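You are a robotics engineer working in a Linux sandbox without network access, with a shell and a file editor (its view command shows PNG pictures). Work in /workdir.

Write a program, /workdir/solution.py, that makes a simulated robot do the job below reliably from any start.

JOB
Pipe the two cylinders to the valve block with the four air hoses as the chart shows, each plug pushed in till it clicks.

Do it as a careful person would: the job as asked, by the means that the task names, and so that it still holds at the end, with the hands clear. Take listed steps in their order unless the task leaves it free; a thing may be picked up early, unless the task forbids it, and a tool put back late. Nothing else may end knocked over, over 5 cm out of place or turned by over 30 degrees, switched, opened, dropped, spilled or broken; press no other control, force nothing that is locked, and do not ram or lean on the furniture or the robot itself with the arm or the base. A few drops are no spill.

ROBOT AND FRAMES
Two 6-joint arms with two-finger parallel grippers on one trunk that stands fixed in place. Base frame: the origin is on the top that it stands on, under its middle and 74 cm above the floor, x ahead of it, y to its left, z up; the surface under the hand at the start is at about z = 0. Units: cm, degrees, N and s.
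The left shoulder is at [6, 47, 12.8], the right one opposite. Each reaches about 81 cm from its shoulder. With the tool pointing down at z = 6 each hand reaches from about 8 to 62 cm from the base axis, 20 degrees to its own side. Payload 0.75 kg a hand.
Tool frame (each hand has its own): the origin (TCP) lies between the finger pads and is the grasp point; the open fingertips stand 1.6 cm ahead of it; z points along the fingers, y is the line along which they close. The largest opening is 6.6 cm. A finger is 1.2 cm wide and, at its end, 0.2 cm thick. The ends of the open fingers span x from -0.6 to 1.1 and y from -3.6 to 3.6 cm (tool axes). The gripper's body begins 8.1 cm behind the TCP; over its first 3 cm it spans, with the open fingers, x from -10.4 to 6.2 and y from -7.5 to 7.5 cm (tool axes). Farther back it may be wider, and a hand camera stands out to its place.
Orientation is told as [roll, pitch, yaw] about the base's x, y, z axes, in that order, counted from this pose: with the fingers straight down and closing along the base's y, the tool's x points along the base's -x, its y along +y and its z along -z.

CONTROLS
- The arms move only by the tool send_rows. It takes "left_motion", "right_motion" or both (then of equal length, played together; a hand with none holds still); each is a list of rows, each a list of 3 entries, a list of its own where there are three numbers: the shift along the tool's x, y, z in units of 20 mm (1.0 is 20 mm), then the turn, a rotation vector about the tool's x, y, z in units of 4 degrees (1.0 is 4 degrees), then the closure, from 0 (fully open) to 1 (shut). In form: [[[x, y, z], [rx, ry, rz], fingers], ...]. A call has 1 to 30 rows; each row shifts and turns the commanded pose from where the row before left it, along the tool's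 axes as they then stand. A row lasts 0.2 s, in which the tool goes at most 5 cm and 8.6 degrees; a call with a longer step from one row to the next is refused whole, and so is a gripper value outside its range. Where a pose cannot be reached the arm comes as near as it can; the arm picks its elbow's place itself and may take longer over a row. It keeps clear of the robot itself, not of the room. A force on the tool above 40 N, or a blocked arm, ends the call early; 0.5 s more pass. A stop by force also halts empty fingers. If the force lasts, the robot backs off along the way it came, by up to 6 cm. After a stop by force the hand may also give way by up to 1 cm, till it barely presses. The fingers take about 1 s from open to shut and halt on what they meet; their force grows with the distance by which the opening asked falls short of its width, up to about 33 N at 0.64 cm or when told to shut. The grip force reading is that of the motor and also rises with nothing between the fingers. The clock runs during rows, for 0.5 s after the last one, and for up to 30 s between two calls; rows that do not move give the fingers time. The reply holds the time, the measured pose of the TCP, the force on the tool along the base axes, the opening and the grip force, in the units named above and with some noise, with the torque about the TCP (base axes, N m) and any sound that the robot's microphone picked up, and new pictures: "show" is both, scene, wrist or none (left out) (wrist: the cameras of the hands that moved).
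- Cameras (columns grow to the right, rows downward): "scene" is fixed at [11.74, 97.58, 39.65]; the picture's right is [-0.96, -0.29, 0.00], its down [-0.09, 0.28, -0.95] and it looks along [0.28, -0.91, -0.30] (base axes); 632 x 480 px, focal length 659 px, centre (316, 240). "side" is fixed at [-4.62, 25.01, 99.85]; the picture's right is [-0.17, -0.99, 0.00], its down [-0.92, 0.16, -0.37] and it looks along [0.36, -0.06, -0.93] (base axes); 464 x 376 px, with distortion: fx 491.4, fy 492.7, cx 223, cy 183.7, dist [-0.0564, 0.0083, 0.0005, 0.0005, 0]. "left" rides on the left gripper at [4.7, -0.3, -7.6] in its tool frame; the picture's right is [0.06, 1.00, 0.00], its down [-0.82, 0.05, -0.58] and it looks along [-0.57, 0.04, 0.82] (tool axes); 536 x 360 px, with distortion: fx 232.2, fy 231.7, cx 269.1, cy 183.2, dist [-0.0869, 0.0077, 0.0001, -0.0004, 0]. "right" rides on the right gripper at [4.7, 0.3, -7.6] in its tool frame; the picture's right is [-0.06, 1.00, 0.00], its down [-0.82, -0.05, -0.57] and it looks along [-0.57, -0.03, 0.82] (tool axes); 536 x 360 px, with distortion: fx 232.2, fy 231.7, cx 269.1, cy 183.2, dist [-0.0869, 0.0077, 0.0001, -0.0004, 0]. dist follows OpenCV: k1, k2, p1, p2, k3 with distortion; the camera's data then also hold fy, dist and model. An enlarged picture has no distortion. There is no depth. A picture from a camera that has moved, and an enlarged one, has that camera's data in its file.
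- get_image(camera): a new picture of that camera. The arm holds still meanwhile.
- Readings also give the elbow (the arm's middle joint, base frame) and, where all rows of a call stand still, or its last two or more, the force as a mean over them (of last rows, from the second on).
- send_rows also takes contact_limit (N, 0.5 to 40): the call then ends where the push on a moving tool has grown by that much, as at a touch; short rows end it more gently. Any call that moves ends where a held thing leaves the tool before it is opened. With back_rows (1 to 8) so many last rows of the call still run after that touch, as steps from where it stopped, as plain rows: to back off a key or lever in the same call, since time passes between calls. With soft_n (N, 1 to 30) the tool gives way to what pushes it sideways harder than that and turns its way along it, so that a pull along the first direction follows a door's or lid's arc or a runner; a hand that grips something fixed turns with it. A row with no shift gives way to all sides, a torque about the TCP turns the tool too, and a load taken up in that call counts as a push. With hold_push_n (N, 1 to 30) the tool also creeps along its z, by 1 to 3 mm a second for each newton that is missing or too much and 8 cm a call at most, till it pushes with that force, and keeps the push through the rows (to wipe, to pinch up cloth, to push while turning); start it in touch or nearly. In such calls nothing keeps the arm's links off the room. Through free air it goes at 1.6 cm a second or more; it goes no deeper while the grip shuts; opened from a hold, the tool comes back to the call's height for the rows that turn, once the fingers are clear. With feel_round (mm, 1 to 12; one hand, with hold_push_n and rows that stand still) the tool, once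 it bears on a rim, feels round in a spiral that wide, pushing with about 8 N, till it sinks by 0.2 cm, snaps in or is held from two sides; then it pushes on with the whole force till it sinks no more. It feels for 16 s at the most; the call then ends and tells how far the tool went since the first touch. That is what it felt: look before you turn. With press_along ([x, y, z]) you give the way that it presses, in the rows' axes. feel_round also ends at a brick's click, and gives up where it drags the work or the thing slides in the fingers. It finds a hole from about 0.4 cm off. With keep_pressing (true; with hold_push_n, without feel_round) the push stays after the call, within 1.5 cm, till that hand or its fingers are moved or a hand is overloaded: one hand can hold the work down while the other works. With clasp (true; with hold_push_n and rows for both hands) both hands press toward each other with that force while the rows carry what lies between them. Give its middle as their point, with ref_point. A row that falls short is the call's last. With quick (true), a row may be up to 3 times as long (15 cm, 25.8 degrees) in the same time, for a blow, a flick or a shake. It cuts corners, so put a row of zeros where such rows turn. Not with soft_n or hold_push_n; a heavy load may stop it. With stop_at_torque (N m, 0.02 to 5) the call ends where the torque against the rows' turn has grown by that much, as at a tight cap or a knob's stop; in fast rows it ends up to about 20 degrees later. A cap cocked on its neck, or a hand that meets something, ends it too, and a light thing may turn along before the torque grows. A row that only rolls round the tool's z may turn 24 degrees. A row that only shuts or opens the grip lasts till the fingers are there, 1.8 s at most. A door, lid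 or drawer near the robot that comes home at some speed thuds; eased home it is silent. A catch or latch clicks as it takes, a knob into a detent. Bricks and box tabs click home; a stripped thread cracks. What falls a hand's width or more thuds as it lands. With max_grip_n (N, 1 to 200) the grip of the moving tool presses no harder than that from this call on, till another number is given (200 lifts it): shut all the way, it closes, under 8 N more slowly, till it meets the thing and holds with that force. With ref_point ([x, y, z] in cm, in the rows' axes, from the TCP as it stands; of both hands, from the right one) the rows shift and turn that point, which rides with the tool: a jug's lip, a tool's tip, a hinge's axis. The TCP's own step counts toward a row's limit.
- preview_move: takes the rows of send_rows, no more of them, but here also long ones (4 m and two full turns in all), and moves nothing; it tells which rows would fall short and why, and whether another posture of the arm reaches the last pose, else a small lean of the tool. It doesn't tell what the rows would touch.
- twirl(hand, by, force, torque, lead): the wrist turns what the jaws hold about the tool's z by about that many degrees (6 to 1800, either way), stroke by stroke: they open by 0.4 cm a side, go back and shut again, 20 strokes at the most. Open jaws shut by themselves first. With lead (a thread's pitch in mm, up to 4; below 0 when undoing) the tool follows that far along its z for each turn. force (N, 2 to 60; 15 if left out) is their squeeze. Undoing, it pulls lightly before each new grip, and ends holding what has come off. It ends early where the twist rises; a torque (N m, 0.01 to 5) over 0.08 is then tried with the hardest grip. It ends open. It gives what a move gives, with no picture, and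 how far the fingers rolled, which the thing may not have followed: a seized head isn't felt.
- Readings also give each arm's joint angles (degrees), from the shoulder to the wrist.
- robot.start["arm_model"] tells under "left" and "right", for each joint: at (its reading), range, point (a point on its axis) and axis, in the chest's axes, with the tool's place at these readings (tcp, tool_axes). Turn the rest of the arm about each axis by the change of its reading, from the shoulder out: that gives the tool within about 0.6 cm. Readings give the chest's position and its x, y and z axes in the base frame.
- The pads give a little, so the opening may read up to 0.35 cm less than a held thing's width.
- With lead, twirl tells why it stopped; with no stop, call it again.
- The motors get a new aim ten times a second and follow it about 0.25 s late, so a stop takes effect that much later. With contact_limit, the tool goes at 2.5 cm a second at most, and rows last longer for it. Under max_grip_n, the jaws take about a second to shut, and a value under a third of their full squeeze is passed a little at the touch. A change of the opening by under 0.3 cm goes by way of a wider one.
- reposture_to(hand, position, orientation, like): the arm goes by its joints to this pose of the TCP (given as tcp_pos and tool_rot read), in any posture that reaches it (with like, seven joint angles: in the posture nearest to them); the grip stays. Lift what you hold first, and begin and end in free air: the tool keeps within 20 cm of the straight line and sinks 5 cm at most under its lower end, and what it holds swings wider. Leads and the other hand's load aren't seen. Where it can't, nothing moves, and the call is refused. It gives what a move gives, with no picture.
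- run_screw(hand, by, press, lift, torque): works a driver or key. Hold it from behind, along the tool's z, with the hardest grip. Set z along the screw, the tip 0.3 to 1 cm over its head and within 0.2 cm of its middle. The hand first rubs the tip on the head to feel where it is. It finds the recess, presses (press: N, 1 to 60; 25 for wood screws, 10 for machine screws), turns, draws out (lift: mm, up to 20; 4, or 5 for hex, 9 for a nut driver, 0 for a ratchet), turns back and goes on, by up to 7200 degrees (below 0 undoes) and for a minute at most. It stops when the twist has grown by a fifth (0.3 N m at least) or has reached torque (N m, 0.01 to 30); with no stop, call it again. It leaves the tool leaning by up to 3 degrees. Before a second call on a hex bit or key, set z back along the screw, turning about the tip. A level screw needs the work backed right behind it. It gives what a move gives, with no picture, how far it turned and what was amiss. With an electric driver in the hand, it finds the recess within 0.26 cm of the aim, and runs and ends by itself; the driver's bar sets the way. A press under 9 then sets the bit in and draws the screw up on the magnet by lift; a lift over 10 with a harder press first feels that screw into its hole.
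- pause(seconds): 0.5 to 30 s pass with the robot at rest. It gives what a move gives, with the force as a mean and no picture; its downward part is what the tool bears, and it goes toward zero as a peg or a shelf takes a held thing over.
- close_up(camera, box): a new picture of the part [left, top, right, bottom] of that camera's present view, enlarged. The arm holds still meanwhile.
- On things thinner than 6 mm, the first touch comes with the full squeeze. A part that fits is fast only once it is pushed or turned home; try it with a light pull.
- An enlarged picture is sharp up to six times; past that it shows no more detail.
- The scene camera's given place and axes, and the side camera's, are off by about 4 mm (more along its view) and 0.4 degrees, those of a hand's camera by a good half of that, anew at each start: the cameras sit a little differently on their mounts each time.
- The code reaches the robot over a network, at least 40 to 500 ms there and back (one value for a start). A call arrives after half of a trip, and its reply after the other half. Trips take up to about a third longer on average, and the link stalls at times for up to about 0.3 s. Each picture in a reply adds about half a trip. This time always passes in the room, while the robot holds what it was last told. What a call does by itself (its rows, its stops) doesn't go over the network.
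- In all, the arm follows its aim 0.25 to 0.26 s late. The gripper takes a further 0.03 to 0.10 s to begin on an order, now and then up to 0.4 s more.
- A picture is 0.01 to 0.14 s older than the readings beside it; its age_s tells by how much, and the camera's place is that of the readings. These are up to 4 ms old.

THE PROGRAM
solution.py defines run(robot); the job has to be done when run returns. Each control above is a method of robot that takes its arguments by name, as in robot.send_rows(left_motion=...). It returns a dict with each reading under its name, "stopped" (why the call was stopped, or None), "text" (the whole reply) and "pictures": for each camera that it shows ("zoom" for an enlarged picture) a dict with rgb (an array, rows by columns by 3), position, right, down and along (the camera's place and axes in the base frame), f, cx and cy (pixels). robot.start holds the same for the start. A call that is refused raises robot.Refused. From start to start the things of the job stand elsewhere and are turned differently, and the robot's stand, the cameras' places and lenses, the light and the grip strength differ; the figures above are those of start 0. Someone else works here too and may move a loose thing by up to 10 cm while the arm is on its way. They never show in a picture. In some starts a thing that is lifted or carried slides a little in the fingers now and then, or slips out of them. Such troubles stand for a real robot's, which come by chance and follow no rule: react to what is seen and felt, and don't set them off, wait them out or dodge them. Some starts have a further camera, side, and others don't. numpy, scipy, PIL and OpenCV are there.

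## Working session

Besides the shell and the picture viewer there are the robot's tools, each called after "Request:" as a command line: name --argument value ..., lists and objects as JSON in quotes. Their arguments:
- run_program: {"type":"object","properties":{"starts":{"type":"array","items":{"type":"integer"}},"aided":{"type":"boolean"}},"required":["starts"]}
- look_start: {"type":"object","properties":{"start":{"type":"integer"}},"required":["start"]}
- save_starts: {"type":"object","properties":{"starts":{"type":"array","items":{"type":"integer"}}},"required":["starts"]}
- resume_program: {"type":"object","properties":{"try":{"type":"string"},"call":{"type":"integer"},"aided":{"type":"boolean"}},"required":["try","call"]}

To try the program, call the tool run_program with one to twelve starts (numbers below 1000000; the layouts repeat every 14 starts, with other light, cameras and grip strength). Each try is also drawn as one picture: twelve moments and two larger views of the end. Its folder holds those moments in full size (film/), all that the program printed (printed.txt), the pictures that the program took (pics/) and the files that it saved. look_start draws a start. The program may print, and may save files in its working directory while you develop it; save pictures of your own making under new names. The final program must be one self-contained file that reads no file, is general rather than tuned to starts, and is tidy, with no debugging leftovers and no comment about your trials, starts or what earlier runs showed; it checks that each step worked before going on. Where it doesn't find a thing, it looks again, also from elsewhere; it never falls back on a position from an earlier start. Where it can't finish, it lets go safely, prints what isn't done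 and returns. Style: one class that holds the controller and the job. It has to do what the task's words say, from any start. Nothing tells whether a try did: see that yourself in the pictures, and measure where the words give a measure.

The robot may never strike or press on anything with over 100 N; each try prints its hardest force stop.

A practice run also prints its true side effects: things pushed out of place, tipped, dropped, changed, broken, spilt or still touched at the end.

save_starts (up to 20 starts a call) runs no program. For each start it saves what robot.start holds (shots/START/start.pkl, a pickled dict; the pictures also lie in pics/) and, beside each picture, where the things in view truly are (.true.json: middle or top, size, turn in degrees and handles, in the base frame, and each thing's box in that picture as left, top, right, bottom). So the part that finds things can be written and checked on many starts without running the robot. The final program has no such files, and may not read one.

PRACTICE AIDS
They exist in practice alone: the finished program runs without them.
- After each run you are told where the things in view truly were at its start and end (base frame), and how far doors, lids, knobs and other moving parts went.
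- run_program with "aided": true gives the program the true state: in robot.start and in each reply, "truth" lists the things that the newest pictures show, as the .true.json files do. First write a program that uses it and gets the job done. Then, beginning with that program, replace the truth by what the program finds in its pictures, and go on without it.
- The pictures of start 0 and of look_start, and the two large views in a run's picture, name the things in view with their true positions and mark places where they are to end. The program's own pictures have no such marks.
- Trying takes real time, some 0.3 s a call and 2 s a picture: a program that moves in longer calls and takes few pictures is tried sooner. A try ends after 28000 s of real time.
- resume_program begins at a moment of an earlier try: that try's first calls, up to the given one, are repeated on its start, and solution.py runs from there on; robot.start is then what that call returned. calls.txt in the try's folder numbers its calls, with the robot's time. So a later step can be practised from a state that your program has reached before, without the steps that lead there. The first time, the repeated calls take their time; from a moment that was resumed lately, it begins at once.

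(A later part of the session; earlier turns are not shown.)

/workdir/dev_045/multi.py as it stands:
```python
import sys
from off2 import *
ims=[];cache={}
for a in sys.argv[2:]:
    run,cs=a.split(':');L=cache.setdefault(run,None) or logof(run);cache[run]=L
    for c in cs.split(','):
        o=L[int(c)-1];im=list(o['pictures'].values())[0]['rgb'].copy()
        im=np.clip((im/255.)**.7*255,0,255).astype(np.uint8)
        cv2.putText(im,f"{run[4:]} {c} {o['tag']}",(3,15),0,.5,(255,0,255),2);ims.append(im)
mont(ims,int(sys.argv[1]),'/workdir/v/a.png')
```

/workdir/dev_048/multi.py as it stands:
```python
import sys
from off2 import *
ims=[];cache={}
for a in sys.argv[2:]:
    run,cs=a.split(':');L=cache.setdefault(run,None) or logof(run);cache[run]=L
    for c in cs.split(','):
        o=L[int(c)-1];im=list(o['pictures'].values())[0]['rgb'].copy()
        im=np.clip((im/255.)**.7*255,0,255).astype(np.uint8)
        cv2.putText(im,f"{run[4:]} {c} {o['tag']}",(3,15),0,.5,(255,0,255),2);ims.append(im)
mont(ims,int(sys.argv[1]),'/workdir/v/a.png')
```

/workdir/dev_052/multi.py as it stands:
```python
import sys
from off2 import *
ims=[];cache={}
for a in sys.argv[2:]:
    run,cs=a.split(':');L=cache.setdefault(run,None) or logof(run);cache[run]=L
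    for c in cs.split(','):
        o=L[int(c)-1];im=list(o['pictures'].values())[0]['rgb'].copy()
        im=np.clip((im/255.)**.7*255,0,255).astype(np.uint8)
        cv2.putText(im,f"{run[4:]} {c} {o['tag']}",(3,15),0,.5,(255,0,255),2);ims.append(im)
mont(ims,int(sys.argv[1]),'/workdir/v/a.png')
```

```bash
cd /workdir/dev; sed -n 215,620p p4_job.py
```

```text
            if self.holds_chart():
                self.follow([self.inverse(*pose)])
        self.relax()

    def leave_chart(self, pinch, short):
        with suppress(*self.troubles):
            self.slide_chart(pinch, short)
        self.grip(FULL_OPENING)
        self.line(pinch.beside, pinch.axes, step=1.5)
        self.travel((pinch.above, pinch.axes))
        self.rest()

    def restore_chart(self, home, allowed):
        """Looks where the chart stands and, if it was dragged along, slides it home by its side edge."""
        self.read_chart()
        for _ in range(3):
            off = self.chart - home
            if np.hypot(*off[:2]) + 0.17 * abs(off[2]) < allowed:
                break
            pinch = self.plan_pinch([SQUARE_PINCH, *PINCHES])
            try:
                self.hold_chart(pinch)
                self.chart = home
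                pinch = self.plan_pinch([SQUARE_PINCH, *PINCHES])
            except self.troubles as trouble:
                self.report(trouble)
            self.leave_chart(pinch, 0)
            self.read_chart()

    def haul(self, heading, far):
        """Pulls the held hose until it gives, rocking it where it sticks, and rising over what lies beyond the
        edge of the work. Neither arm is led further than its base joint bears. Tells whether the hose came free."""
        way, start = level(heading), self.where(UP * GRIP_AHEAD)
        strained = slack = stuck = 0
        for _ in range(60):
            if not self.other.holds_chart():
                raise RuntimeError('the chart has slipped in the fingers')
            pull, gone = -self.force() @ way, (self.where(UP * GRIP_AHEAD) - start) @ way
            if abs(self.lag[0]) > 4.5 and max(pull, self.other.force()[2]) < 6:
                self.lag = self.other.lag = np.zeros(6)
                raise RuntimeError('the arms have given way')
            hardest = min(23, 17 + 4 * (MOST_LAG - abs(self.other.lag[0])))
            spare = min((hardest - pull) / 4, MOST_LAG - abs(self.lag[0]))
            strained, stuck = max(strained, pull), (stuck + 1) * (spare < 1)
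            slack = (slack + 1) * (pull < 8 and abs(self.lag[0]) < 1.5)
            self.note('haul', round(gone, 1), round(pull, 1), round(spare, 1), self.lag[0].round(1), self.other.lag[0].round(1), self.opening(), self.other.opening(), self.other.plate_spot(self.other.pose()[0]), self.other.force(), self.other.lag)
            step = way * (gone + np.clip(spare, -0.5, 2)) + np.cross(way, UP) * -self.sign * 2.5 * (stuck % 4 > 1)
            beyond = WORK_EDGE - 1 - self.plate_spot(start + step)[1]
            pose = self.towing(start + step, TOW_HEIGHT + np.clip(1.5 * beyond, 0, 5.5), heading)
            if pose is None or self.opening() < 0.04 or slack > 2 and (strained > 10 or gone > far):
                break
            q = self.inverse(*pose)
            q[0] = np.clip(q[0], *(self.joints()[0] - self.lag[0] + np.array([-MOST_LAG, MOST_LAG])))
            self.follow([q])
            self.shot()
        return slack > 0 and self.opening() > 0.04 and self.other.holds_chart()

    def work_loose(self, heading, far, pinch):
        """Hauls in up to three goes. Between them the hose is given slack and the chart is set back."""
        start = self.pose()[0]
        for go in range(3):
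            try:
                if go:
                    back, far = start - self.pose()[0], 16
                    self.shift(back * 10 / max(np.linalg.norm(back), 10))
                    self.other.slide_chart(pinch, CHART_CREEP)
                self.other.brace_chart()
                if self.haul(heading, far):
                    return True
            except self.troubles as trouble:
                self.report(trouble)
            self.relax()
            if self.opening() < 0.04 or not self.other.holds_chart():
                break
        return False

    def draw_out(self, entry, holds):
        """A caught hose sticks fast along its length, but slides sideways when it is pulled back on itself.
        So this hand draws it off the board's corner while the other holds the chart, then lays it down in front.
        Tells whether it came free."""
        place, axes = self.chart_floor()
        ahead, out = heading_of(axes[:, 0]), axes[:, 1] * self.sign
        corner = place + out * CHART_HALF_WIDTH
        outward, inward = ahead + self.sign * (90 + PULL_ANGLE), ahead - self.sign * 95
        pinch = self.other.plan_pinch(PINCHES)
        spot = self.take_hose(entry, holds, outward)
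        reach, left = np.linalg.norm(spot - entry), np.linalg.norm(corner - entry)
        self.shot()
        try:
            self.other.hold_chart(pinch)
            self.shot()
            if not self.work_loose(outward, reach * 0.3 + left + 8, pinch):
                self.grip(2)
                return False
            clear = corner - axes[:, 0] * 14 + out * 10
            self.relax()
            self.tow((clear + out * 4, 25, ahead + 180 - self.sign * 55), (clear, 38, ahead + 180 - self.sign * 15))
            self.shot()
        finally:
            self.other.leave_chart(pinch, CHART_CREEP)
        lane = corner - axes[:, 0] * 8
        ways = ([(lane + out * 5, 35, inward - self.sign * 100)],
                [(lane - out * 6, 22, inward - self.sign * twist) for twist in (35, 100)],
                [(lane + axes[:, 0] * 2 - out * far, 1.2, inward) for far in range(32, 0, -6)])
        self.tow(*(step for steps in ways for step in [step for step in steps if self.towing(*step)][:1]))
        return True

    def try_freeing(self, colour):
        """One go at a hose. Tells whether it came free, or None if it is not caught."""
        self.other.rest()
        if not self.sightings:
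            self.find_plate(self.reachable(RIGHT_PLATE_POSES))
        catch, free = self.look_for_catch(colour), False
        if catch is None:
            return None
        try:
            free = self.draw_out(*catch)
        except self.troubles as trouble:
            self.report(trouble)
            self.relax()
        self.grip(2)
        self.shift(UP * 8)
        return free

    def free_hose(self, colour, arm):
        """Lets an arm work at a hose, and sees that the chart keeps its place. Tells whether the hose lies free."""
        home = self.chart
        for _ in range(6):
            try:
                free = arm.try_freeing(colour)
            finally:
                self.other.rest()
            if free is not None:
                self.restore_chart(home, 4 if free else 2)
            if free is not False:
                return True
        return False

    def rest(self):
        self.closure = 0.0
        self.travel(*self.rise(), (np.array([25, 40 * self.sign, 25]), FINGERS_DOWN))

    def shot(self):
        pass

    # Taking a plug

    def fingers_in(self, view):
        return view.tool[0] + finger_points(self.opening()) @ view.tool[1].T

    def loose_plugs(self, view, colour):
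        """Plugs of a colour on the table or the plate as (score, centre, along)."""
        board = lattice((-CHART_HALF_WIDTH, CHART_HALF_WIDTH), (0.6, CHART_LENGTH), (0, 0), (9, 9, 1))[:, :2]
        ports = [self.port(name) + box_corners([-0.9, 0.9, -0.9, 0.9, -0.5, 2.8 * (name in self.seated)])
                 for name in PORTS]
        hidden = np.maximum(covered(view, [self.on_chart(board), *ports]), covered(view, self.fingers_in(view), 3))
        fittings = covered(view, [self.origin + box_corners(box) @ self.plate_axes.T for box in FITTINGS])
        self.dbg = hidden
        plugs = []
        for score, centre, along in find_lying_plugs(view, colour, hidden, fittings):
            raised = centre + (view.place - centre) * FITTINGS[0, 5] / (view.place - centre)[2]
            spot = self.plate_spot(raised)[:2]
            on_plate = (spot > FITTINGS[0, 0:4:2] - 1).all() and (spot < FITTINGS[0, 1:4:2] + 1).all()
            plugs.append((score, raised if on_plate else centre, along))
        return plugs

    def plan_grasp(self, centre, along, least_opening=2.0, angles=FIRM_ANGLES):
        """The easiest way to take a lying plug, or None. The jaws may stand skew; they turn the plug as they shut."""
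        best = None
        for skew, angle, lean in product((0, 12, -12, 22, -22, 32, -32, 42, -42), angles, (0, 8, -8, 16, -16)):
            cost = abs(angle - self.grip_angle) * 0.15 * (angle in FIRM_ANGLES) + lean ** 2 * 0.012 + abs(skew) * 0.1
            if best and cost >= best.cost:
                continue
            opening, aim = least_opening + abs(skew) * 0.04, spin(2, skew) @ along
            axes = turn(aim, lean) @ grip_axes(aim, np.cross(aim, UP), angle)
            place = centre - along * 0.15 - axes[:, 2] * GRIP_AHEAD
            if any(self.posture(place + UP * z, axes) is None for z in (0, 7)):
                continue
            body, fingers = np.min([self.room(place + UP * z, axes, opening) for z in (0.3, 1.2, 2.1)], 0)
            cost += 3 * max(0, 1.4 - body) + 3 * max(0, 0.6 - fingers)
            if body > 0.5 and fingers > 0.1 and (best is None or cost < best.cost):
                best = SimpleNamespace(cost=cost, place=place, axes=axes, opening=opening, skew=skew, angle=angle)
        return best

    def plan_any_grasp(self, centre, along):
        """A firm grasp, which will do for plugging in, or else one that serves to lay the plug down elsewhere."""
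        for way, angles in ((1, FIRM_ANGLES), (1, OTHER_ANGLES), (-1, (GRIP_ANGLE, *OTHER_ANGLES))):
            grasp = self.plan_grasp(centre, along * way, angles=angles)
            if grasp:
                grasp.way, grasp.firm = way, angles == FIRM_ANGLES
                return grasp
        return None

    def rise(self):
        place, axes = self.pose()
        for height in (TRAVEL_HEIGHT, 17, 14, 11):
            goal = np.r_[place[:2], height]
            if place[2] < height - 1 and self.posture(goal, axes) is not None:
                return [(goal, axes)]
        return []

    def measure_lying(self, colour, centre, along, doubt):
        """Measures a plug from close by, and how much of other hoses lies beside its barrel, ahead of it and behind."""
        view = self.look(centre, 3)
        hulls = [cv2.convexHull(project(view, finger[:12]).astype(np.float32)) for finger in self.fingers_in(view)]
        fit = fit_lying_plug(view, colour, centre, along, doubt, hulls)
        if fit.support < 0.18 or fit.centre[2] < -0.5:
            self.note('lying', None, view=view, fits=[fit])
            return None
        fit.along = unit(fit.along * (1 - UP))
        axes = frame_of(fit.along, np.cross(UP, fit.along))
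        free = 1 - covered(view, [*self.fingers_in(view), fit.centre + turned(BARREL) @ axes.T], 3)
        inks = {other: tint(view.rgb, other)[1] * free for other in COLOURS[1:]}

        def clutter(lengthwise, across, colours):
            spots = fit.centre + lattice(lengthwise, across, (-0.35, -0.35), (9, 25, 1)) @ axes.T
            seen = np.max([sample(inks[other], project(view, spots.reshape(25, 9, 3))) for other in colours], 0)
            return (seen > 0.5).mean() * np.ptp(across)

        others = [other for other in inks if other != colour]
        fit.beside = clutter((-0.9, 0.9), (-1.4, 1.4), others)
        fit.ahead, fit.behind = clutter((2.3, 3.3), (-0.7, 0.7), others), clutter((-3.3, -2.3), (-0.7, 0.7), others)
        self.note('lying', fit.centre, fit.along, round(fit.support, 2), 'clutter', np.array([fit.beside, fit.ahead, fit.behind]), view=view, fits=[fit])
        return fit

    def part_hoses(self, plug, ends):
        """Sets the nearly shut fingers down at one end of a plug and opens them, to sweep other hoses aside.
        Returns the end at which that could be done: 1 for the pin's, -1 for the hose's, else None."""
        for end, opening in product(ends, (3.6, 2.4)):
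            grasp = self.plan_grasp(plug.centre + plug.along * (3.05 * end + 0.15), plug.along, opening)
            if grasp and abs(grasp.skew) < 15 and np.linalg.norm(turn_between(self.pose()[1], grasp.axes)) < 45:
                self.closure = 1 - 0.7 / FULL_OPENING
                self.line(grasp.place + UP * 2.2, grasp.axes, step=1.0)
                self.set_down(UP * GRIP_AHEAD, grasp.place + grasp.axes[:, 2] * GRIP_AHEAD)
                self.grip(opening + 0.8)
                self.shift(UP * 4)
                return end
        return None

    def set_down(self, point, aim):
        """Lowers the fingers in steps, and no further than to where they meet something."""
        self.creep(point, aim + UP, 0.4, within=0.15, tries=2)
        for height in (0.6, 0, -0.05):
            if self.force()[2] < 13:
                self.nudge(point, aim + UP * height - self.where(point))
        self.note('down', self.where(point) - aim)
        if (self.where(point) - aim)[2] > 0.8:
            raise RuntimeError('the fingers are blocked on their way down')

    def close_in(self, colour, centre, along):
        """Brings the open hand over a plug and measures it from there. It may have been moved meanwhile."""
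        parted = []
        for _ in range(7):
            grasp = self.plan_any_grasp(centre, along)
            if grasp is None:
                return None
            self.closure = 0.0
            far = np.linalg.norm(self.pose()[0] - centre) > 12
            self.travel(*(self.rise() if far else []), (grasp.place + UP * 7, grasp.axes))
            seen = [(score - 0.03 * np.linalg.norm(at - centre), at, way)
                    for score, at, way in self.loose_plugs(self.look(), colour)]
            score, at, way = max(seen, key=lambda plug: plug[0], default=(0, centre, along))
            self.note('near', round(score, 2), at, way)
            if score < 0.55:
                return None
            if np.linalg.norm(at - centre) < 2 and angle_between(way, along) < 25:
                plug = self.measure_lying(colour, at, way, 0.6)
                if plug is None or plug.beside < 0.06 or len(parted) > 2:
                    return plug
                ends = (-1, 1) if plug.ahead > plug.behind + 0.05 else (1, -1)
                parted.append(self.part_hoses(plug, sorted(ends, key=parted.count)))
                if parted[-1] is None:
                    return plug
            centre, along = at, way
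        return None

    def check_hold(self, colour, view=None):
        """Measures the plug between the fingers, and notes which other hoses show right beside it."""
        if not 0.95 < self.opening() < 1.4:
            raise RuntimeError('the plug is not between the fingers')
        view = self.in_hand(view or self.look(self.where(HELD_CENTRE), 2.5))
        fit = fit_held_plug(view, colour, self.held.centre, self.held.along)
        fit.tip = fit.centre + fit.along * PLUG_HALF
        fit.shallow = (fit.centre - HELD_CENTRE) @ np.cross(HELD_ALONG, np.eye(3)[1])
        barrel = [fit.centre + turned(BARREL) @ frame_of(fit.along, np.eye(3)[1]).T]
        inside, round_it = covered(view, barrel) > 0, covered(view, barrel, 18) > 0
        inks = {ink: tint(view.rgb, ink)[1] > 0.5 for ink in COLOURS}
        fit.company = {ink for ink in COLOURS[1:] if ink != colour and inks[ink][round_it].sum() > 120}
        self.note('held', fit.centre - HELD_CENTRE, round(angle_between(fit.along, UP), 1), round(fit.along[1] * 57, 1), np.array([fit.support, fit.metal, fit.shallow, inks[colour][inside].mean()]), fit.company or '', view=view, fits=[fit])
        if fit.support < 0.15 or inks[colour][inside].mean() < 0.25:
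            raise RuntimeError('the plug is not seen between the fingers')
        off = np.linalg.norm(fit.centre - HELD_CENTRE - HELD_ALONG * 0.25)
        if not 38 < angle_between(fit.along, UP) < 85 or off > 0.8:
            raise RuntimeError('the plug has slipped in the fingers')
        self.held = fit

    def expect_hold(self):
        self.held = SimpleNamespace(centre=HELD_CENTRE, along=HELD_ALONG, tip=HELD_CENTRE + HELD_ALONG * PLUG_HALF)

    def carries_other_hose(self, colour, along):
        """Tells whether a hose that shows beside the lifted plug stays there when the hand moves."""
        company = self.held.company
        aside = np.cross(UP, along)
        aside = aside * np.sign(aside[0])
        for step in (UP - aside * 2.5, UP * 2 - along * 2.5, UP * 2 + aside * 1.5):
            if company:
                self.shift(step)
                self.check_hold(colour)
                company = company & self.held.company
        return bool(company)

    def take(self, colour, plug, choosy):
        """Picks a plug up and returns the grasp."""
        grasp = self.plan_any_grasp(plug.centre, plug.along)
        if grasp is None:
            raise RuntimeError('the plug is out of reach')
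        self.note('grasp', round(grasp.cost, 1), grasp.skew, grasp.angle, grasp.way)
        if np.linalg.norm(turn_between(self.pose()[1], grasp.axes)) > 35:
            self.travel((grasp.place + UP * 7, grasp.axes))
        self.closure = 1 - grasp.opening / FULL_OPENING
        self.line(grasp.place + UP * 2.2, grasp.axes, step=1.0)
        closer = self.measure_lying(colour, plug.centre, plug.along, 0.3)
        centre = closer.centre if closer and closer.support > 0.6 * plug.support else plug.centre
        self.set_down(UP * GRIP_AHEAD, np.r_[centre[:2], max(centre[2], 0.4)] - plug.along * 0.15)
        self.grip(0)
        self.shift(UP * 7)
        if not grasp.firm:
            return grasp
        self.expect_hold()
        self.check_hold(colour)
        if self.pops or choosy and self.carries_other_hose(colour, plug.along):
            self.shift(UP * (centre[2] + 2 - self.where(HELD_CENTRE)[2]))
            self.grip(4)
            raise RuntimeError('another hose was taken along')
        if choosy and self.held.shallow > 0.3:
            raise RuntimeError('the plug is not held well')
        return grasp

    def sighted_plugs(self, colour):
        """Loose plugs of a colour that the hand can take, as seen from one place after another. A hose is best
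        begun at its left end, away from the finished loops. A plug that was twice tried in vain is passed over."""
        anchors = [self.port(name) for name in self.seated if self.seated[name] == colour]
        awkward = []
        for pose in self.reachable(SURVEY_POSES):
            self.closure = 0.0
            self.travel(*self.rise(), pose)
            handy = []
            for score, centre, along in self.loose_plugs(self.look(), colour)[:4]:
                y = self.plate_spot(centre)[1]
                tries = sum(np.linalg.norm(centre - spot) < 1.2 for spot in self.tried)
                tethered = all(np.linalg.norm(centre - anchor) < HOSE_LENGTH for anchor in anchors)
                grasp = score > 0.7 and y > WORK_EDGE and tries < 2 and tethered and self.plan_any_grasp(centre, along)
                if score > 0.62: self.note('plug', round(score, 2), self.plate_spot(centre), round(heading_of(along)), tries, grasp and (round(grasp.cost, 1), grasp.firm))
                if grasp:
                    rank = min(score, 1.05) + 0.003 * y - 0.02 * grasp.cost - 0.2 * tries - 0.1 * (not grasp.firm)
                    easy = (anchors or y > LOOPS_EDGE) and (grasp.firm or score > 0.95)
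                    (handy if easy else awkward).append((rank, centre, along))
            yield from sorted(handy, key=lambda plug: plug[0])[-1:]
        yield from sorted(awkward, key=lambda plug: plug[0])[-1:]

    def find_plug(self, colour):
        for _, centre, along in self.sighted_plugs(colour):
            self.tried.append(centre)
            plug = self.close_in(colour, centre, along)
            if plug:
                return plug
        self.tried.clear()
        return None

    def first_reachable(self, poses):
        for pose in poses:
            if self.posture(*pose) is not None and min(self.room(*pose, 3)) > 1:
                return [pose]
        return []

    def waypoints(self, *spots):
        """Poses over the plate, each moved ahead or tilted as far as its reach needs."""
        return [pose for spot in spots for pose in self.first_reachable(
            self.over_plate(*np.add(spot, (dx, 0, 0, 0, tilt))) for dx in (0, 2, 4, 7) for tilt in (0, 8, 16))]

    def slide_out(self):
        """Poses that draw a hose from under the others and lift it: lengthwise to the left, though not over the
        table's edge, or else forward from under the finished loops."""
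        place, axes = self.pose()
        x, y, _ = self.plate_spot(place)
        if y < LOOPS_EDGE:
            return [pose for z in (10, 24) for pose in self.first_reachable(
                (self.on_plate(ahead, y, z), axes) for ahead in (23, 21, 19, x))]
        return self.waypoints((np.clip(x, 14, 20), 44, 4.5, -90, -30), (np.clip(x, 14, 20) - 2, 37, 24, -90, -30))

    def swing_tail(self, name, *first):
        """Lifts the hose till it hangs. Returns the poses that then trail it toward a port, taut,
        so that its free end comes to lie where the hand can take it."""
        *hang, heading = TRAILS[name]
        yaw, trail = min(heading, 52), PORTS[name] + level(heading)[:2] * 16
        self.travel(*first, *self.waypoints((13, 26, 39, -20, 20), (*hang, 37, yaw, 22)))
        return self.waypoints((*trail, max(22, 37 - 0.45 * np.linalg.norm(hang - trail)), yaw, 22))

    def lift_tail(self, name, anchor):
        """Poses that carry the free end of a hose, whose other end is in the port anchor, over the finished loops."""
        place, axes = self.pose()
        place = place + level(heading_of(self.port(anchor) - place)) * 6
        return (self.first_reachable((np.r_[place[:2], z], axes) for z in (TRAVEL_HEIGHT, 17, 14))
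                + self.first_reachable([self.hover(self.port(name), self.plan_entry(name), 13)]))

    # Plugging in
```

```bash
cd /workdir/dev; cat p1_geo.py; cat p3_arm.py
```

```text
from collections import Counter
from contextlib import suppress
from itertools import product
from types import SimpleNamespace

import cv2
import numpy as np
from scipy import ndimage
from scipy.optimize import least_squares, linear_sum_assignment
from scipy.spatial.transform import Rotation

UP = np.array([0.0, 0.0, 1.0])
COLOURS = ('black', 'blue', 'red', 'yellow')

# The plate, in its own frame: the origin lies on the table under the middle of the valve row.
PORTS = {'1': (0, 5.4), '2': (0, 1.8), '3': (0, -1.8), '4': (0, -5.4),
         'LID DOWN': (5.6, 16.5), 'LID UP': (-0.8, 16.5),
         'LIFT DOWN': (5.6, -16.5), 'LIFT UP': (-0.8, -16.5)}
PORT_TOP = 4.6
# From right to left, so that the hand, which comes from the left, keeps out of the finished loops.
ORDER = ('LIFT DOWN', '4', '2', 'LIFT UP', '1', 'LID DOWN', 'LID UP', '3')
FITTINGS = np.array(
    [[-5.3, 9.7, -23, 23, 0, 0.8], [-2.8, 6.3, -7.6, 7.6, 0, 3.8], [3, 6.2, -6.6, 6.6, 0, 5],
     [2.4, 3.6, -9.8, 9.8, 1.6, 2.8]]
    + [box for y in (-16.5, 16.5) for box in ([-4, 7.6, y - 1.6, y + 1.6, 0, 3.9],
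                                              [7.6, 10.2, y - 0.6, y + 0.6, 1.6, 2.8])]
    + [[x - 0.9, x + 0.9, y - 0.9, y + 0.9, 0, PORT_TOP] for x, y in PORTS.values()])

# Turned parts as (place along the axis, radius). A plug's axis runs from its middle to its pin.
BARREL = ((1.235, 0.555), (1.15, 0.632), (-1.16, 0.632), (-1.36, 0.485))
PIN = ((2.21, 0.15), (1.98, 0.27), (1.235, 0.27))
FERRULE = ((-1.36, 0.41), (-2.16, 0.29))
COLLAR = ((0, 0.72), (-0.06, 0.828), (-0.3, 0.828))
MOUTH = ((0, 0.395),)
PLUG_RADIUS, PLUG_HALF, HOSE_RADIUS, HOSE_LENGTH = 0.65, 2.2, 0.3, 42

# The chart: its lower edge ahead of the valve row, its size, and each port's dot as (to the left, up the board).
CHART_EDGE, CHART_HALF_WIDTH, CHART_LENGTH, CHART_LEAN = 25.2, 21.0, 30.5, 31
CHART_DOTS = {'1': (4.55, 16.25), '2': (1.55, 16.25), '3': (-1.55, 16.25), '4': (-4.55, 16.25),
              'LID DOWN': (13.8, 21), 'LID UP': (13.8, 15.5), 'LIFT DOWN': (-13.8, 21), 'LIFT UP': (-13.8, 15.5)}

# The arms.
SHOULDERS = {'left': np.array([6.0, 47.0, 12.8]), 'right': np.array([6.0, -47.0, 12.8])}
UPPER_ARM, FOREARM, HAND, ELBOW_OFFSET = 30.585, 30.0, 19.97, 11.227
JOINT_LOW = np.array([-175, -104, 2, -175, -105, -175.0])
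JOINT_HIGH = np.array([175, 70, 178, 175, 126, 175.0])
JOINT_PLAY = np.array([0.12, 0.5, 0.3, 0, 0, 0])
JOINT_SLIGHT = np.array([0.04, 0.15, 0.07, 0, 0, 0])
JOINT_STIFFNESS = np.array([1.0, 3.5, 3.5, 0.95, 2.8, 1.0])  # N m per degree
MOST_LAG = 7.5  # degrees by which a joint may trail its command
FLANGE = np.array([[0, 0, 1.0], [0, 1, 0], [-1, 0, 0]])
FINGERS_DOWN = np.diag([-1.0, 1.0, -1.0])
FULL_OPENING = 6.6
GRIP_ANGLE = 60
FIRM_ANGLES, OTHER_ANGLES = (GRIP_ANGLE, 65, 55), (75, 90, 105, 120)
GRIP_AHEAD = 1.2
FINGERTIPS = np.array([[0.88, -3.3, 1.6], [0.88, 3.3, 1.6]])
FINGER_SECTIONS = ((1.6, -0.6, 0.9, 0, 0.2), (0.4, -0.8, 1.2, 0, 0.8), (-1, -1.1, 1.5, 0.1, 1.4),
                   (-2.5, -1.4, 1.9, 0.3, 2), (-4, -1.8, 2.3, 0.5, 2.4), (-5.5, -2, 2.6, 0.7, 2.6),
                   (-7, -1.5, 1.5, 0.8, 2.6))
HAND_BOXES = (((-2.2, 2.4), (-7.5, 7.5), (-10.8, -8.1), (3, 9, 2)), ((4, 6.2), (-1.2, 1.2), (-9.6, -7.5), (2, 2, 2)),
              ((-10.4, -4), (-2.3, 2.3), (-12.5, -8.6), (4, 3, 2)), ((-2.7, 2.7), (-3, 3), (-21, -13), (2, 2, 3)))

HELD_ALONG = np.array([np.sin(np.radians(GRIP_ANGLE)), 0, np.cos(np.radians(GRIP_ANGLE))])
HELD_CENTRE = UP * GRIP_AHEAD + HELD_ALONG * 0.15
TRAVEL_HEIGHT = 21
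ATTEMPTS, CHOOSY_ATTEMPTS = 14, 8
# On the plate: what lies right of WORK_EDGE is not part of the job; finished loops hang right of LOOPS_EDGE.
WORK_EDGE, LOOPS_EDGE, WALL = -34, 9, 42
PULL_ANGLE, TOW_HEIGHT = 10, 2.5
# Ways to pinch the chart's side edge: how deep, and at which yaw.
SQUARE_PINCH, PINCHES = (3.5, 0), ((3.5, 7), (3.5, 10), (2.8, 10), (3.5, 13), (2, 13), (2, 16))
CHART_CREEP = 1.5  # how far the board creeps backward in the fingers under load
# Where a hose is let hang, and along which heading from its first port it is then trailed.
TRAILS = {'1': (18.5, 30, 53), '2': (17, 27.5, 55), '3': (17, 27, 55), '4': (17, 27, 56),
          'LID DOWN': (27, 31.5, 35), 'LID UP': (25, 31, 30), 'LIFT DOWN': (15, 27, 64), 'LIFT UP': (15, 27, 56)}

# Poses to look from: the tool's place on the plate, with its yaw, tilt and roll.
PLATE_SPOTS = ((22, 17), (28, 17), (17, 20), (24, 27), (26, 7), (34, 17))
RIGHT_PLATE_POSES = ((0, -13, 27, 10, 5, 15), (3, -10, 24, 10, 0, 35), (-2, -10, 28, 20, 0, 25))
CALIBRATION_POSES = {'left': ((3, 9, 20, 10, -10, 30), (3, -6, 20, 0, 0, 20), (3, 1, 20, 5, -5, -25),
                              (5, 4, 22, -45, -10, -25), (-5, 9, 23, -30, 30, 20), (-12, 10, 29, -40, 30, 25)),
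                     'right': ((1, -15, 27, 0, 5, 10), (9, -16, 27, 0, -10, 45), (1, -12, 25, 5, 10, 40),
                               (3, -11, 21, 15, 0, 45), (2, -14, 25, 50, 5, 30))}
CHART_POSES = ((2, 3, 25, 0, 70), (0, 14, 26, -25, 60), (6, 0, 27, 0, 62), (4, 8, 23, -12, 68))
EDGE_POSES = ((10, -5, 24, -35, 12), (15, 24, 27, 0, 0))
CATCH_POSES = ((6, -2, 0, 0), (9, -2, 0, 8), (9, 2, -35, 15), (12, 5, -40, 25), (14, 8, -40, 35))
CHECK_HEADINGS = (-45, -80, -20, -110, 20, -135)
SURVEY_POSES = ((13, 19, 29, 0, 0), (14, 31, 27, 0, 0), (14, 4, 27, 0, 0), (2, 16, 30, 0, -5), (4, -4, 28, 0, -5),
                (20, 28, 26, 20, 10), (-6, 4, 30, 0, -10), (12, -12, 25, -20, 5))


# Geometry

def unit(v):
    return np.asarray(v, float) / np.linalg.norm(v)


def turn(axis, degrees=1.0):
    return Rotation.from_rotvec(np.asarray(axis, float) * np.radians(degrees)).as_matrix()


def spin(axis, degrees):
    """Rotation about base axis 0, 1 or 2."""
    c, s = np.cos(np.radians(degrees)), np.sin(np.radians(degrees))
    i, j = (axis + 1) % 3, (axis + 2) % 3
    m = np.eye(3)
    m[i, i], m[i, j], m[j, i], m[j, j] = c, -s, s, c
    return m


def turn_between(a, b):
    """Rotation vector in degrees, about the axes of a, that turns a into b."""
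    return Rotation.from_matrix(a.T @ b).as_rotvec(degrees=True)


def angle_between(a, b):
    return np.degrees(np.arccos(np.clip(unit(a) @ unit(b), -1, 1)))


def level(degrees):
    return spin(2, degrees)[:, 0]


def heading_of(v):
    return np.degrees(np.arctan2(v[1], v[0]))


def frame_of(along, across):
    across = unit(across - along * (across @ along))
    return np.array([along, across, np.cross(along, across)]).T


def grip_axes(along, across, angle=GRIP_ANGLE):
    """Tool axes that hold a plug pointing along, with the jaws closing across it."""
    return frame_of(along, across) @ spin(1, 90 - angle)


def tool_axes(yaw, tilt, roll=0):
    """Fingers that lean by tilt from straight down toward the heading yaw."""
    return spin(2, yaw) @ spin(1, -tilt) @ spin(0, roll) @ FINGERS_DOWN


def box_corners(box):
    return lattice(box[0:2], box[2:4], box[4:6], (2, 2, 2))


def poses_between(start, end, step, degrees=6):
    twist = turn_between(start[1], end[1])
    count = int(np.ceil(max(1, np.linalg.norm(end[0] - start[0]) / step, np.linalg.norm(twist) / degrees)))
    return [(start[0] + (end[0] - start[0]) * t, start[1] @ turn(twist, t)) for t in np.arange(1, count + 1) / count]


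def lattice(x, y, z, counts):
    spans = [np.linspace(*span, n) for span, n in zip((x, y, z), counts)]
    return np.array(np.meshgrid(*spans)).reshape(3, -1).T


def turned(profile):
    """Points on the surface of a turned part."""
    angles = np.linspace(0, 2 * np.pi, 48, endpoint=False)
    return np.vstack([np.c_[np.full(48, s), r * np.cos(angles), r * np.sin(angles)] for s, r in profile])


def finger_points(opening):
    """The corners of the two fingers, in the tool's frame."""
    return np.array([[[x, side * (opening / 2 + y), z] for z, x0, x1, y0, y1 in FINGER_SECTIONS
                      for x in (x0, x1) for y in (y0, y1)] for side in (-1, 1)])
from p2_see import *


class Arm:
    """Drives one arm. The left arm's instance does the job, and calls on the right arm's for a second hand.
    Poses are true ones: the readings corrected by the calibration."""

    def __init__(self, robot, side='left', other=None):
        self.robot, self.side, self.shoulder = robot, side, SHOULDERS[side]
        self.sign = np.sign(self.shoulder[1])
        self.other = other or type(self)(robot, 'right', self)
        self.troubles = RuntimeError, robot.Refused
        self.now = robot.start
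        self.closure = 0.0
        self.lag = np.zeros(6)
        self.body = np.vstack([lattice(*box) for box in HAND_BOXES])
        picture = robot.start['pictures'][self.side]
        self.gains = grey_gains(picture['rgb'])
        place, axes = self.reading()
        camera_place, camera_axes = camera_pose(picture)
        self.told_mount = axes.T @ (camera_place - place), axes.T @ camera_axes
        self.sightings = []
        self.fingertips = None
        self.adopt(np.r_[np.zeros(11), 23, 15, 0])
        self.chart = np.array([CHART_EDGE, 0, 0])
        self.pinch_height = np.inf
        self.wanted, self.seated = {}, {}
        self.grip_angle = GRIP_ANGLE
        self.expect_hold()
        self.tried = []
        self.clicks = self.pops = 0

    def note(self, *words):
        pass

    def report(self, trouble):
        self.note('TROUBLE', trouble)
        print(f"At {self.now['time']:.0f} s: {trouble}")

    # Kinematics

    def forward(self, q):
        base = spin(2, -q[0])
        elbow = self.shoulder + (base @ spin(1, q[1] + ELBOW_OFFSET))[:, 2] * UPPER_ARM
        fore = base @ spin(1, q[1] + q[2] - 90)
        axes = fore @ spin(0, -q[3]) @ spin(1, q[4]) @ spin(0, -q[5]) @ FLANGE
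        return elbow + fore[:, 0] * FOREARM + axes[:, 2] * HAND, axes

    def inverse(self, place, axes):
        """Joint angles for a pose, with the wrist bent forward."""
        wrist = place - axes[:, 2] * HAND - self.shoulder
        far = np.clip(np.linalg.norm(wrist), 1, UPPER_ARM + FOREARM - 1e-3)
        swing = heading_of(wrist)
        rise = 90 - angle_between(wrist, UP)
        upper = np.degrees(np.arccos((UPPER_ARM ** 2 + far ** 2 - FOREARM ** 2) / (2 * UPPER_ARM * far)))
        lower = np.degrees(np.arccos((FOREARM ** 2 + far ** 2 - UPPER_ARM ** 2) / (2 * FOREARM * far)))
        lift = 90 - rise - upper - ELBOW_OFFSET
        m = (spin(2, swing) @ spin(1, lower - rise)).T @ axes @ FLANGE.T
        return np.array([-swing, lift, lower - rise + 90 - lift, -np.degrees(np.arctan2(m[1, 0], -m[2, 0])),
                         np.degrees(np.arccos(np.clip(m[0, 0], -1, 1))), -np.degrees(np.arctan2(m[0, 1], m[0, 2]))])

    def carry_wrist(self, q, place, point=np.zeros(3)):
        """The first three joints that bring a point of the tool to place while the wrist's joints stay as in q."""
        def where(angles):
            tcp, axes = self.forward(angles)
            return tcp + axes @ point

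        q = q.copy()
        for _ in range(12):
            here = where(q)
            miss = place - here
            if miss @ miss < 1e-5:
                break
            slope = np.array([(where(q + d) - here) * 10 for d in np.eye(6)[:3] / 10]).T
            q[:3] += np.clip(np.linalg.solve(slope.T @ slope + 1e-4 * np.eye(3), slope.T @ miss), -10, 10)
        return q

    # Moving

    def call(self, name, **arguments):
        reply = getattr(self.robot, name)(**arguments)
        if self.side + '_tcp_pos' in reply:
            before = self.other.joints()
            self.now = self.other.now = reply
            self.other.lag = self.other.lag + before - self.other.joints()
        for line in reply['text'].splitlines():
            if line.startswith('heard'):
                self.clicks += 'snap' in line
                self.pops += 'pop' in line
        return reply

    def reading(self):
        axes = Rotation.from_euler('xyz', self.now[self.side + '_tool_rot'], degrees=True).as_matrix()
        return np.array(self.now[self.side + '_tcp_pos']), axes @ FINGERS_DOWN

    def joints(self):
        return self.inverse(*self.reading()) + self.offsets

    def pose(self):
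        return self.forward(self.joints())

    def force(self):
        return np.array(self.now[self.side + '_ft_force'])

    def opening(self):
        return self.now[self.side + '_gripper_width']

    def posture(self, place, axes):
        """The joint angles for a pose, or None where it is not within easy reach."""
        q = self.inverse(place, axes)
        read = q - self.offsets
        wrist = place - axes[:, 2] * HAND - self.shoulder
        easy = ((read > JOINT_LOW + 4).all() and (read < JOINT_HIGH - 3).all() and read[2] > 24 and read[4] > 18
                and np.hypot(*wrist[:2]) > 12)
        return q if easy else None

    def send(self, poses, **options):
        place, axes = self.reading()
        rows = []
        for goal in poses:
            for next_place, next_axes in poses_between((place, axes), goal, 4.8, 24 if options.get('quick') else 8.4):
                rows.append([(axes.T @ (next_place - place) / 2).tolist(),
                             (turn_between(axes, next_axes) / 4).tolist(), self.closure])
                place, axes = next_place, next_axes
        for first in range(0, len(rows), 30):
            reply = self.call('send_rows', **{self.side + '_motion': rows[first:first + 30]}, **options)
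            if reply['stopped']:
                self.lag = self.other.lag = np.zeros(6)
                raise RuntimeError(reply['stopped'])
        return reply

    def follow(self, postures, **options):
        """Runs through postures. A joint that turns back is first led across the play of its friction.
        The lag is how far each joint's command lies ahead of the joint."""
        last = self.joints()
        play = before = np.clip(self.lag, -JOINT_PLAY, JOINT_PLAY)
        aims = []
        for q in postures:
            play = np.where(abs(q - last) > 0.03, np.sign(q - last) * JOINT_PLAY, play)
            aims.append(self.forward(q - self.offsets + play - before))
            last = q
        reply = self.send(aims, **options)
        self.lag = self.lag + play - before + last - self.joints() if len(aims) == 1 else play
        return reply

    def lead(self, lag):
        """Sets how far each joint's command lies ahead of the joint."""
        q = self.joints()
        lag = np.minimum(lag, JOINT_HIGH - 0.3 + self.offsets - q)
        self.send([self.forward(q - self.offsets + lag - self.lag)])
        self.lag = q + lag - self.joints()

    def bend(self, q, point, push):
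        """By how much each of the soft joints gives when a point of the tool bears down with a force."""
        heights = [(place + axes @ point)[2] for place, axes in map(self.forward, [q, *(q + np.eye(6) / 10)])]
        return push * (heights[0] - np.array(heights[1:])) / np.radians(10) / JOINT_STIFFNESS

    def relax(self):
        self.lead(np.zeros(6))

    def line(self, place, axes=None, step=3.0, **options):
        start = self.pose()
        end = place, start[1] if axes is None else axes
        postures = [self.inverse(*pose) for pose in poses_between(start, end, step)]
        if min(q[4] for q in postures) < 10:
            raise RuntimeError('the wrist would come too straight on the way')
        return self.follow(postures, **options)

    def shift(self, by, **options):
        return self.line(self.pose()[0] + by, **options)

    def grip(self, opening):
        self.closure = 1 - opening / FULL_OPENING
        return self.follow([self.joints()])

    def where(self, point):
        place, axes = self.pose()
        return place + axes @ point

    def nudge(self, point, by):
        """A small move of a point of the tool. The wrist, whose joints stick and slip, is left as it is."""
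        q = self.joints()
        change = self.carry_wrist(q, self.where(point) + by, point) - q
        return self.follow([q + change * (abs(change) > JOINT_SLIGHT)])

    def dip(self, point):
        """How a point of the tool moves, and the shoulder turns, for 1 cm that the shoulder alone lowers it."""
        change = np.eye(6)[1] / 10
        place, axes = self.forward(self.joints() + change)
        way = place + axes @ point - self.where(point)
        return way / -way[2], change / -way[2]

    def creep(self, point, target, height, within=0.06, tries=6):
        """Brings a point of the tool to a height from which the shoulder alone lowers it on to the target."""
        for _ in range(tries):
            way = self.dip(point)[0]
            miss = target - way * height - self.where(point)
            if np.linalg.norm(miss + way * miss[2]) < within and abs(miss[2]) < 0.1 + within:
                break
            self.nudge(point, miss * min(1, 1.5 / np.linalg.norm(miss)))

    def leg(self, start, end, arches):
        """Postures between two others: the wrist's joints turn evenly, the TCP runs straight or in an arch."""
        first, last = self.forward(start)[0], self.forward(end)[0]
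        best = None
        for arch in arches:
            postures = [self.carry_wrist(start + (end - start) * t,
                                         first + (last - first) * t + UP * arch * min(1, 4 * t, 4 - 4 * t))
                        for t in np.linspace(0, 1, 21)[1:]]
            free = min(min(self.room(*self.forward(q), 3)) for q in postures[1:-2])
            if not ((postures - self.offsets > JOINT_LOW) & (postures - self.offsets < JOINT_HIGH)).all():
                free -= 10
            if best is None or free > best[0] + 0.3:
                best = free, postures
            if free > 2:
                break
        if best[0] < 2: self.note('leg', round(best[0], 1), end.round())
        return best[1]

    def travel(self, *goals, arches=(0, 4, 8, 14), step=3.0):
        path = [self.joints()]
        for goal in goals:
            end = self.posture(*goal)
            if end is None:
                raise RuntimeError('a pose on the way is out of reach')
            path += self.leg(path[-1], end, arches)
        postures, last = [], self.forward(path[0])
        for a, b in zip(path, path[1:]):
            for t in np.arange(1, 13) / 12:
                q = a + (b - a) * t
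                pose = self.forward(q)
                if np.linalg.norm(pose[0] - last[0]) > step or np.linalg.norm(turn_between(last[1], pose[1])) > 6:
                    postures.append(q)
                    last = pose
        return self.follow(postures + [path[-1]])

    # Room to move

    def on_plate(self, x, y, z=0.0):
        return self.origin + self.plate_axes @ [x, y, z]

    def plate_spot(self, points):
        return (points - self.origin) @ self.plate_axes

    def over_plate(self, x, y, z, yaw, tilt, roll=0):
        return self.on_plate(x, y, z), self.plate_axes @ tool_axes(yaw, tilt, roll)

    def reachable(self, spots):
        return (self.over_plate(*spot) for spot in spots if self.posture(*self.over_plate(*spot)) is not None)

    def port(self, name):
        return self.on_plate(*PORTS[name], PORT_TOP)

    def board(self):
        """The middle of the chart's lower edge, and its axes: backward, to the left and up the board."""
        return self.on_plate(*self.chart[:2]), self.plate_axes @ spin(2, self.chart[2]) @ spin(1, CHART_LEAN)

    def clearance(self, points, graze=0.0):
        """Each point's distance from the fittings, the wall, the robot itself, and the chart, which may be grazed."""
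        local = self.plate_spot(points)
        boxes = np.vstack([FITTINGS] + [[x - 0.7, x + 0.7, y - 0.7, y + 0.7, PORT_TOP, 9]
                                        for x, y in (PORTS[name] for name in self.seated)])
        out = np.maximum(boxes[:, 0::2] - local[:, None], local[:, None] - boxes[:, 1::2])
        fittings = (np.linalg.norm(np.maximum(out, 0), axis=2) + np.minimum(out.max(2), 0)).min(1)
        place, axes = self.board()
        board = (points - place) @ axes
        chart = np.maximum.reduce([-board[:, 0], abs(board[:, 1]) - CHART_HALF_WIDTH, board[:, 2] - CHART_LENGTH])
        post = np.hypot(points[:, 0], points[:, 1]) - 6
        base = np.hypot(*(points - self.shoulder)[:, :2].T) - np.where(points[:, 2] < 10, 11, 7)
        return np.minimum.reduce([fittings, chart + graze, WALL - local[:, 0], post, base])

    def room(self, place, axes, opening):
        body = place + self.body @ axes.T
        fingers = place + finger_points(opening).reshape(-1, 3) @ axes.T
        return min(self.clearance(body).min(), body[:, 2].min()), self.clearance(fingers, 0.5).min()

    # Looking and calibrating

    def look(self, at=None, times=1.0):
        """A view of the hand's camera, enlarged round a place where one is given."""
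        if at is None:
            picture = self.call('get_image', camera=self.side)['pictures'][self.side]
        else:
            whole = self.placed(self.view_of(self.robot.start['pictures'][self.side]), self.joints() - self.offsets)
            size = np.array(whole.rgb.shape[1::-1])
            half = size / times / 2
            middle = np.clip(project(whole, at), half, size - half)
            box = [int(edge) for edge in (*(middle - half), *(middle + half))]
            picture = self.call('close_up', camera=self.side, box=box)['pictures']['zoom']
        return self.view_of(picture)

    def view_of(self, picture):
        place, axes = camera_pose(picture)
        axes = axes @ self.told_mount[1].T
        view = SimpleNamespace(rgb=picture['rgb'] * self.gains, bend=picture.get('dist', (0, 0)),
                               focal=np.array([picture['f'], picture.get('fy', picture['f'])]),
                               middle=np.array([picture['cx'], picture['cy']]))
        return self.placed(view, self.inverse(place - axes @ self.told_mount[0], axes))

    def placed(self, view, read):
        place, axes = self.forward(read + self.offsets)
        return SimpleNamespace(**{**vars(view), 'read': read, 'tool': (place, axes),
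                                  'place': place + axes @ self.mount[0], 'axes': axes @ self.mount[1]})

    def in_hand(self, view):
        return SimpleNamespace(**{**vars(view), 'place': self.mount[0], 'axes': self.mount[1]})

    def adopt(self, x):
        """Takes a calibration: five joint offsets, the camera's shift and turn, the plate's place and yaw."""
        self.calibration = x
        self.offsets = np.r_[0, x[:5]]
        self.mount = self.told_mount[0] + x[5:8], turn(x[8:11]) @ self.told_mount[1]
        self.origin, self.plate_axes = np.r_[x[11:13], 0], spin(2, x[13])

    def calibrate(self):
        """Fits the calibration to all sightings and returns their typical miss in pixels."""
        spread = np.r_[0.7, 0.7, 4, 4, 4, [0.25] * 3, [0.3] * 3, 1e3, 1e3, 1e3]

        def misses(x):
            self.adopt(x)
            parts = [project(self.placed(view, view.read), np.array([self.port(name) for name in names])) - pixels
                     for view, names, pixels in self.sightings]
            if self.fingertips is not None:
                parts.append((project(self.in_hand(self.sightings[0][0]), FINGERTIPS) - self.fingertips) / 2)
            return np.concatenate(parts).ravel()

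        fit = least_squares(lambda x: np.r_[misses(x) / 0.4, x / spread], self.calibration, loss='soft_l1', f_scale=2)
        return np.percentile(abs(misses(fit.x)), 75)

    def sight_ports(self, view):
        """Names the rings in a view and calibrates with them."""
        first = not self.sightings
        pixels = find_rings(view)
        seen = on_plane(view, pixels, UP * PORT_TOP)
        most_turn, most_shift = (60, 30) if first else (15, 6)
        pairs = match_pattern(seen, np.array([self.port(name) for name in PORTS]), most_turn, most_shift, 0.5)
        if len(pairs) < (6 if first else 5):
            return False
        self.sightings.append((view, [list(PORTS)[k] for k, _ in pairs], pixels[[n for _, n in pairs]]))
        self.calibrate()
        self.note('ports', len(pairs), self.calibration)
        return True

    def find_plate(self, poses):
        """Looks for the ports from these poses, then calibrates the arm on them from further ones."""
        self.closure, self.sightings, self.fingertips = 0.0, [], None
        self.adopt(np.r_[np.zeros(11), self.calibration[11:]])
        for pose in poses:
            self.travel(pose)
            view = self.look()
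            gains = grey_gains(view.rgb)
            self.gains, view.rgb = self.gains * gains, view.rgb * gains
            if self.sight_ports(view):
                break
        else:
            raise RuntimeError('the plate was not found')
        brightest = view.rgb.max(-1)
        for pose in self.reachable(CALIBRATION_POSES[self.side]):
            self.travel(pose, step=3.5)
            view = self.look()
            self.sight_ports(view)
            brightest = np.maximum(brightest, view.rgb.max(-1))
        self.fingertips = find_fingertips(brightest, project(self.in_hand(view), FINGERTIPS))
        miss = self.calibrate()
        self.note('calibrated', len(self.sightings), round(miss, 2), self.calibration)
        if len(self.sightings) < 3 or miss > 1.5:
            self.sightings = []
            raise RuntimeError(f'the {self.side} arm could not be calibrated on the ports')
```

```bash
cd /workdir/dev; python multi.py 3 055_start113:172,176,423,425 055_start124:287 055_start48:522; grep -n "def colour_over_port" -A25 p2_see.py; grep -n "def tint" -A25 p2_see.py
```

```text
206:def colour_over_port(view, colour, top, heights):
207-    """How much of a colour shows at these heights over a port, on the near side of the barrel that belongs there."""
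208-    frame = frame_of(UP, view.place - top)
209-    barrel = project(view, top + UP * 1.3 + turned(BARREL) @ -frame.T)
210-    port = fit_port(view, top, 0.3, [cv2.convexHull(barrel.astype(np.float32))])
211-    spots = np.array([[[height, 0.63, aside] for aside in np.linspace(-0.12, 0.12, 5)] for height in heights])
212-    return sample(tint(view.rgb, colour)[1], project(view, port.centre + spots @ frame.T)).mean(1)
213-
214-
215-def covered(view, solids, grow=0):
216-    """A picture that is 1 where one of the convex solids shows."""
217-    mask = np.zeros(view.rgb.shape[:2], np.uint8)
218-    for points in solids:
219-        ahead = points[(points - view.place) @ view.axes[:, 2] > 0.8]
220-        if len(ahead) > 2:
221-            pixels = np.clip(project(view, ahead), -5000, 5000).astype(np.int32)
222-            cv2.fillConvexPoly(mask, cv2.convexHull(pixels), 1)
223-    return cv2.dilate(mask, np.ones((2 * grow + 1,) * 2, np.uint8)).astype(np.float32)
224-
225-
226-def find_lying_plugs(view, colour, hidden, doubtful, cell=0.16):
227-    """Plugs of a colour on the table as (score, centre, along): a barrel with a hose at one end only.
228-    The picture is masked where hidden, and counts less where doubtful."""
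229-    corner = np.r_[view.place[:2] - 36, PLUG_RADIUS]
230-    steps = np.arange(0, 72, cell)
231-    table = corner + np.stack([*np.meshgrid(steps, steps), np.zeros((len(steps),) * 2)], -1)
57:def tint(rgb, colour):
58-    """How much each pixel has of a colour: as a level that mixes linearly, and as a likeness from 0 to 1."""
59-    r, g, b = np.moveaxis(rgb, -1, 0)
60-    if colour == 'black':
61-        bright = rgb.max(-1)
62-        grey = np.clip(2 - (bright - rgb.min(-1)) / (0.25 * bright + 8), 0, 1)
63-        return -bright, np.clip(1.9 - bright / (0.42 * np.percentile(bright, 75) + 5), 0, 1) * grey
64-    amount, purity, full = {'red': (r - (g + b) / 2, r - np.maximum(g, b) - abs(g - b), 0.3),
65-                            'yellow': ((r + g) / 2 - b, np.minimum(r, g) - b - abs(r - g) / 2, 0.35),
66-                            'blue': (b - r, np.minimum(b - r, 2 * (g - r)), 0.4)}[colour]
67-    return amount, np.clip(purity / (rgb.max(-1) + 8) / full * 1.3 - 0.3, 0, 1)
68-
69-
70-def outline(view, place_points, part, spacing=3.0):
71-    """Points on the silhouette of a turned part, in its own frame, with their outward normals in the picture."""
72-    points = turned(part)
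73-    pixels = project(view, place_points(points))
74-    hull = cv2.convexHull(pixels.astype(np.float32), returnPoints=False).ravel()
75-    hull = np.r_[hull, hull[0]]
76-    sides = np.diff(pixels[hull], axis=0)
77-    lengths = np.linalg.norm(sides, axis=1) + 1e-9
78-    ends = np.r_[0, np.cumsum(lengths)]
79-    stops = np.linspace(0, ends[-1], int(np.clip(ends[-1] / spacing, 12, 300)), endpoint=False)
80-    side = np.searchsorted(ends, stops, 'right') - 1
81-    share = ((stops - ends[side]) / lengths[side])[:, None]
82-    normals = sides[side, ::-1] * [1, -1] / lengths[side, None]
```

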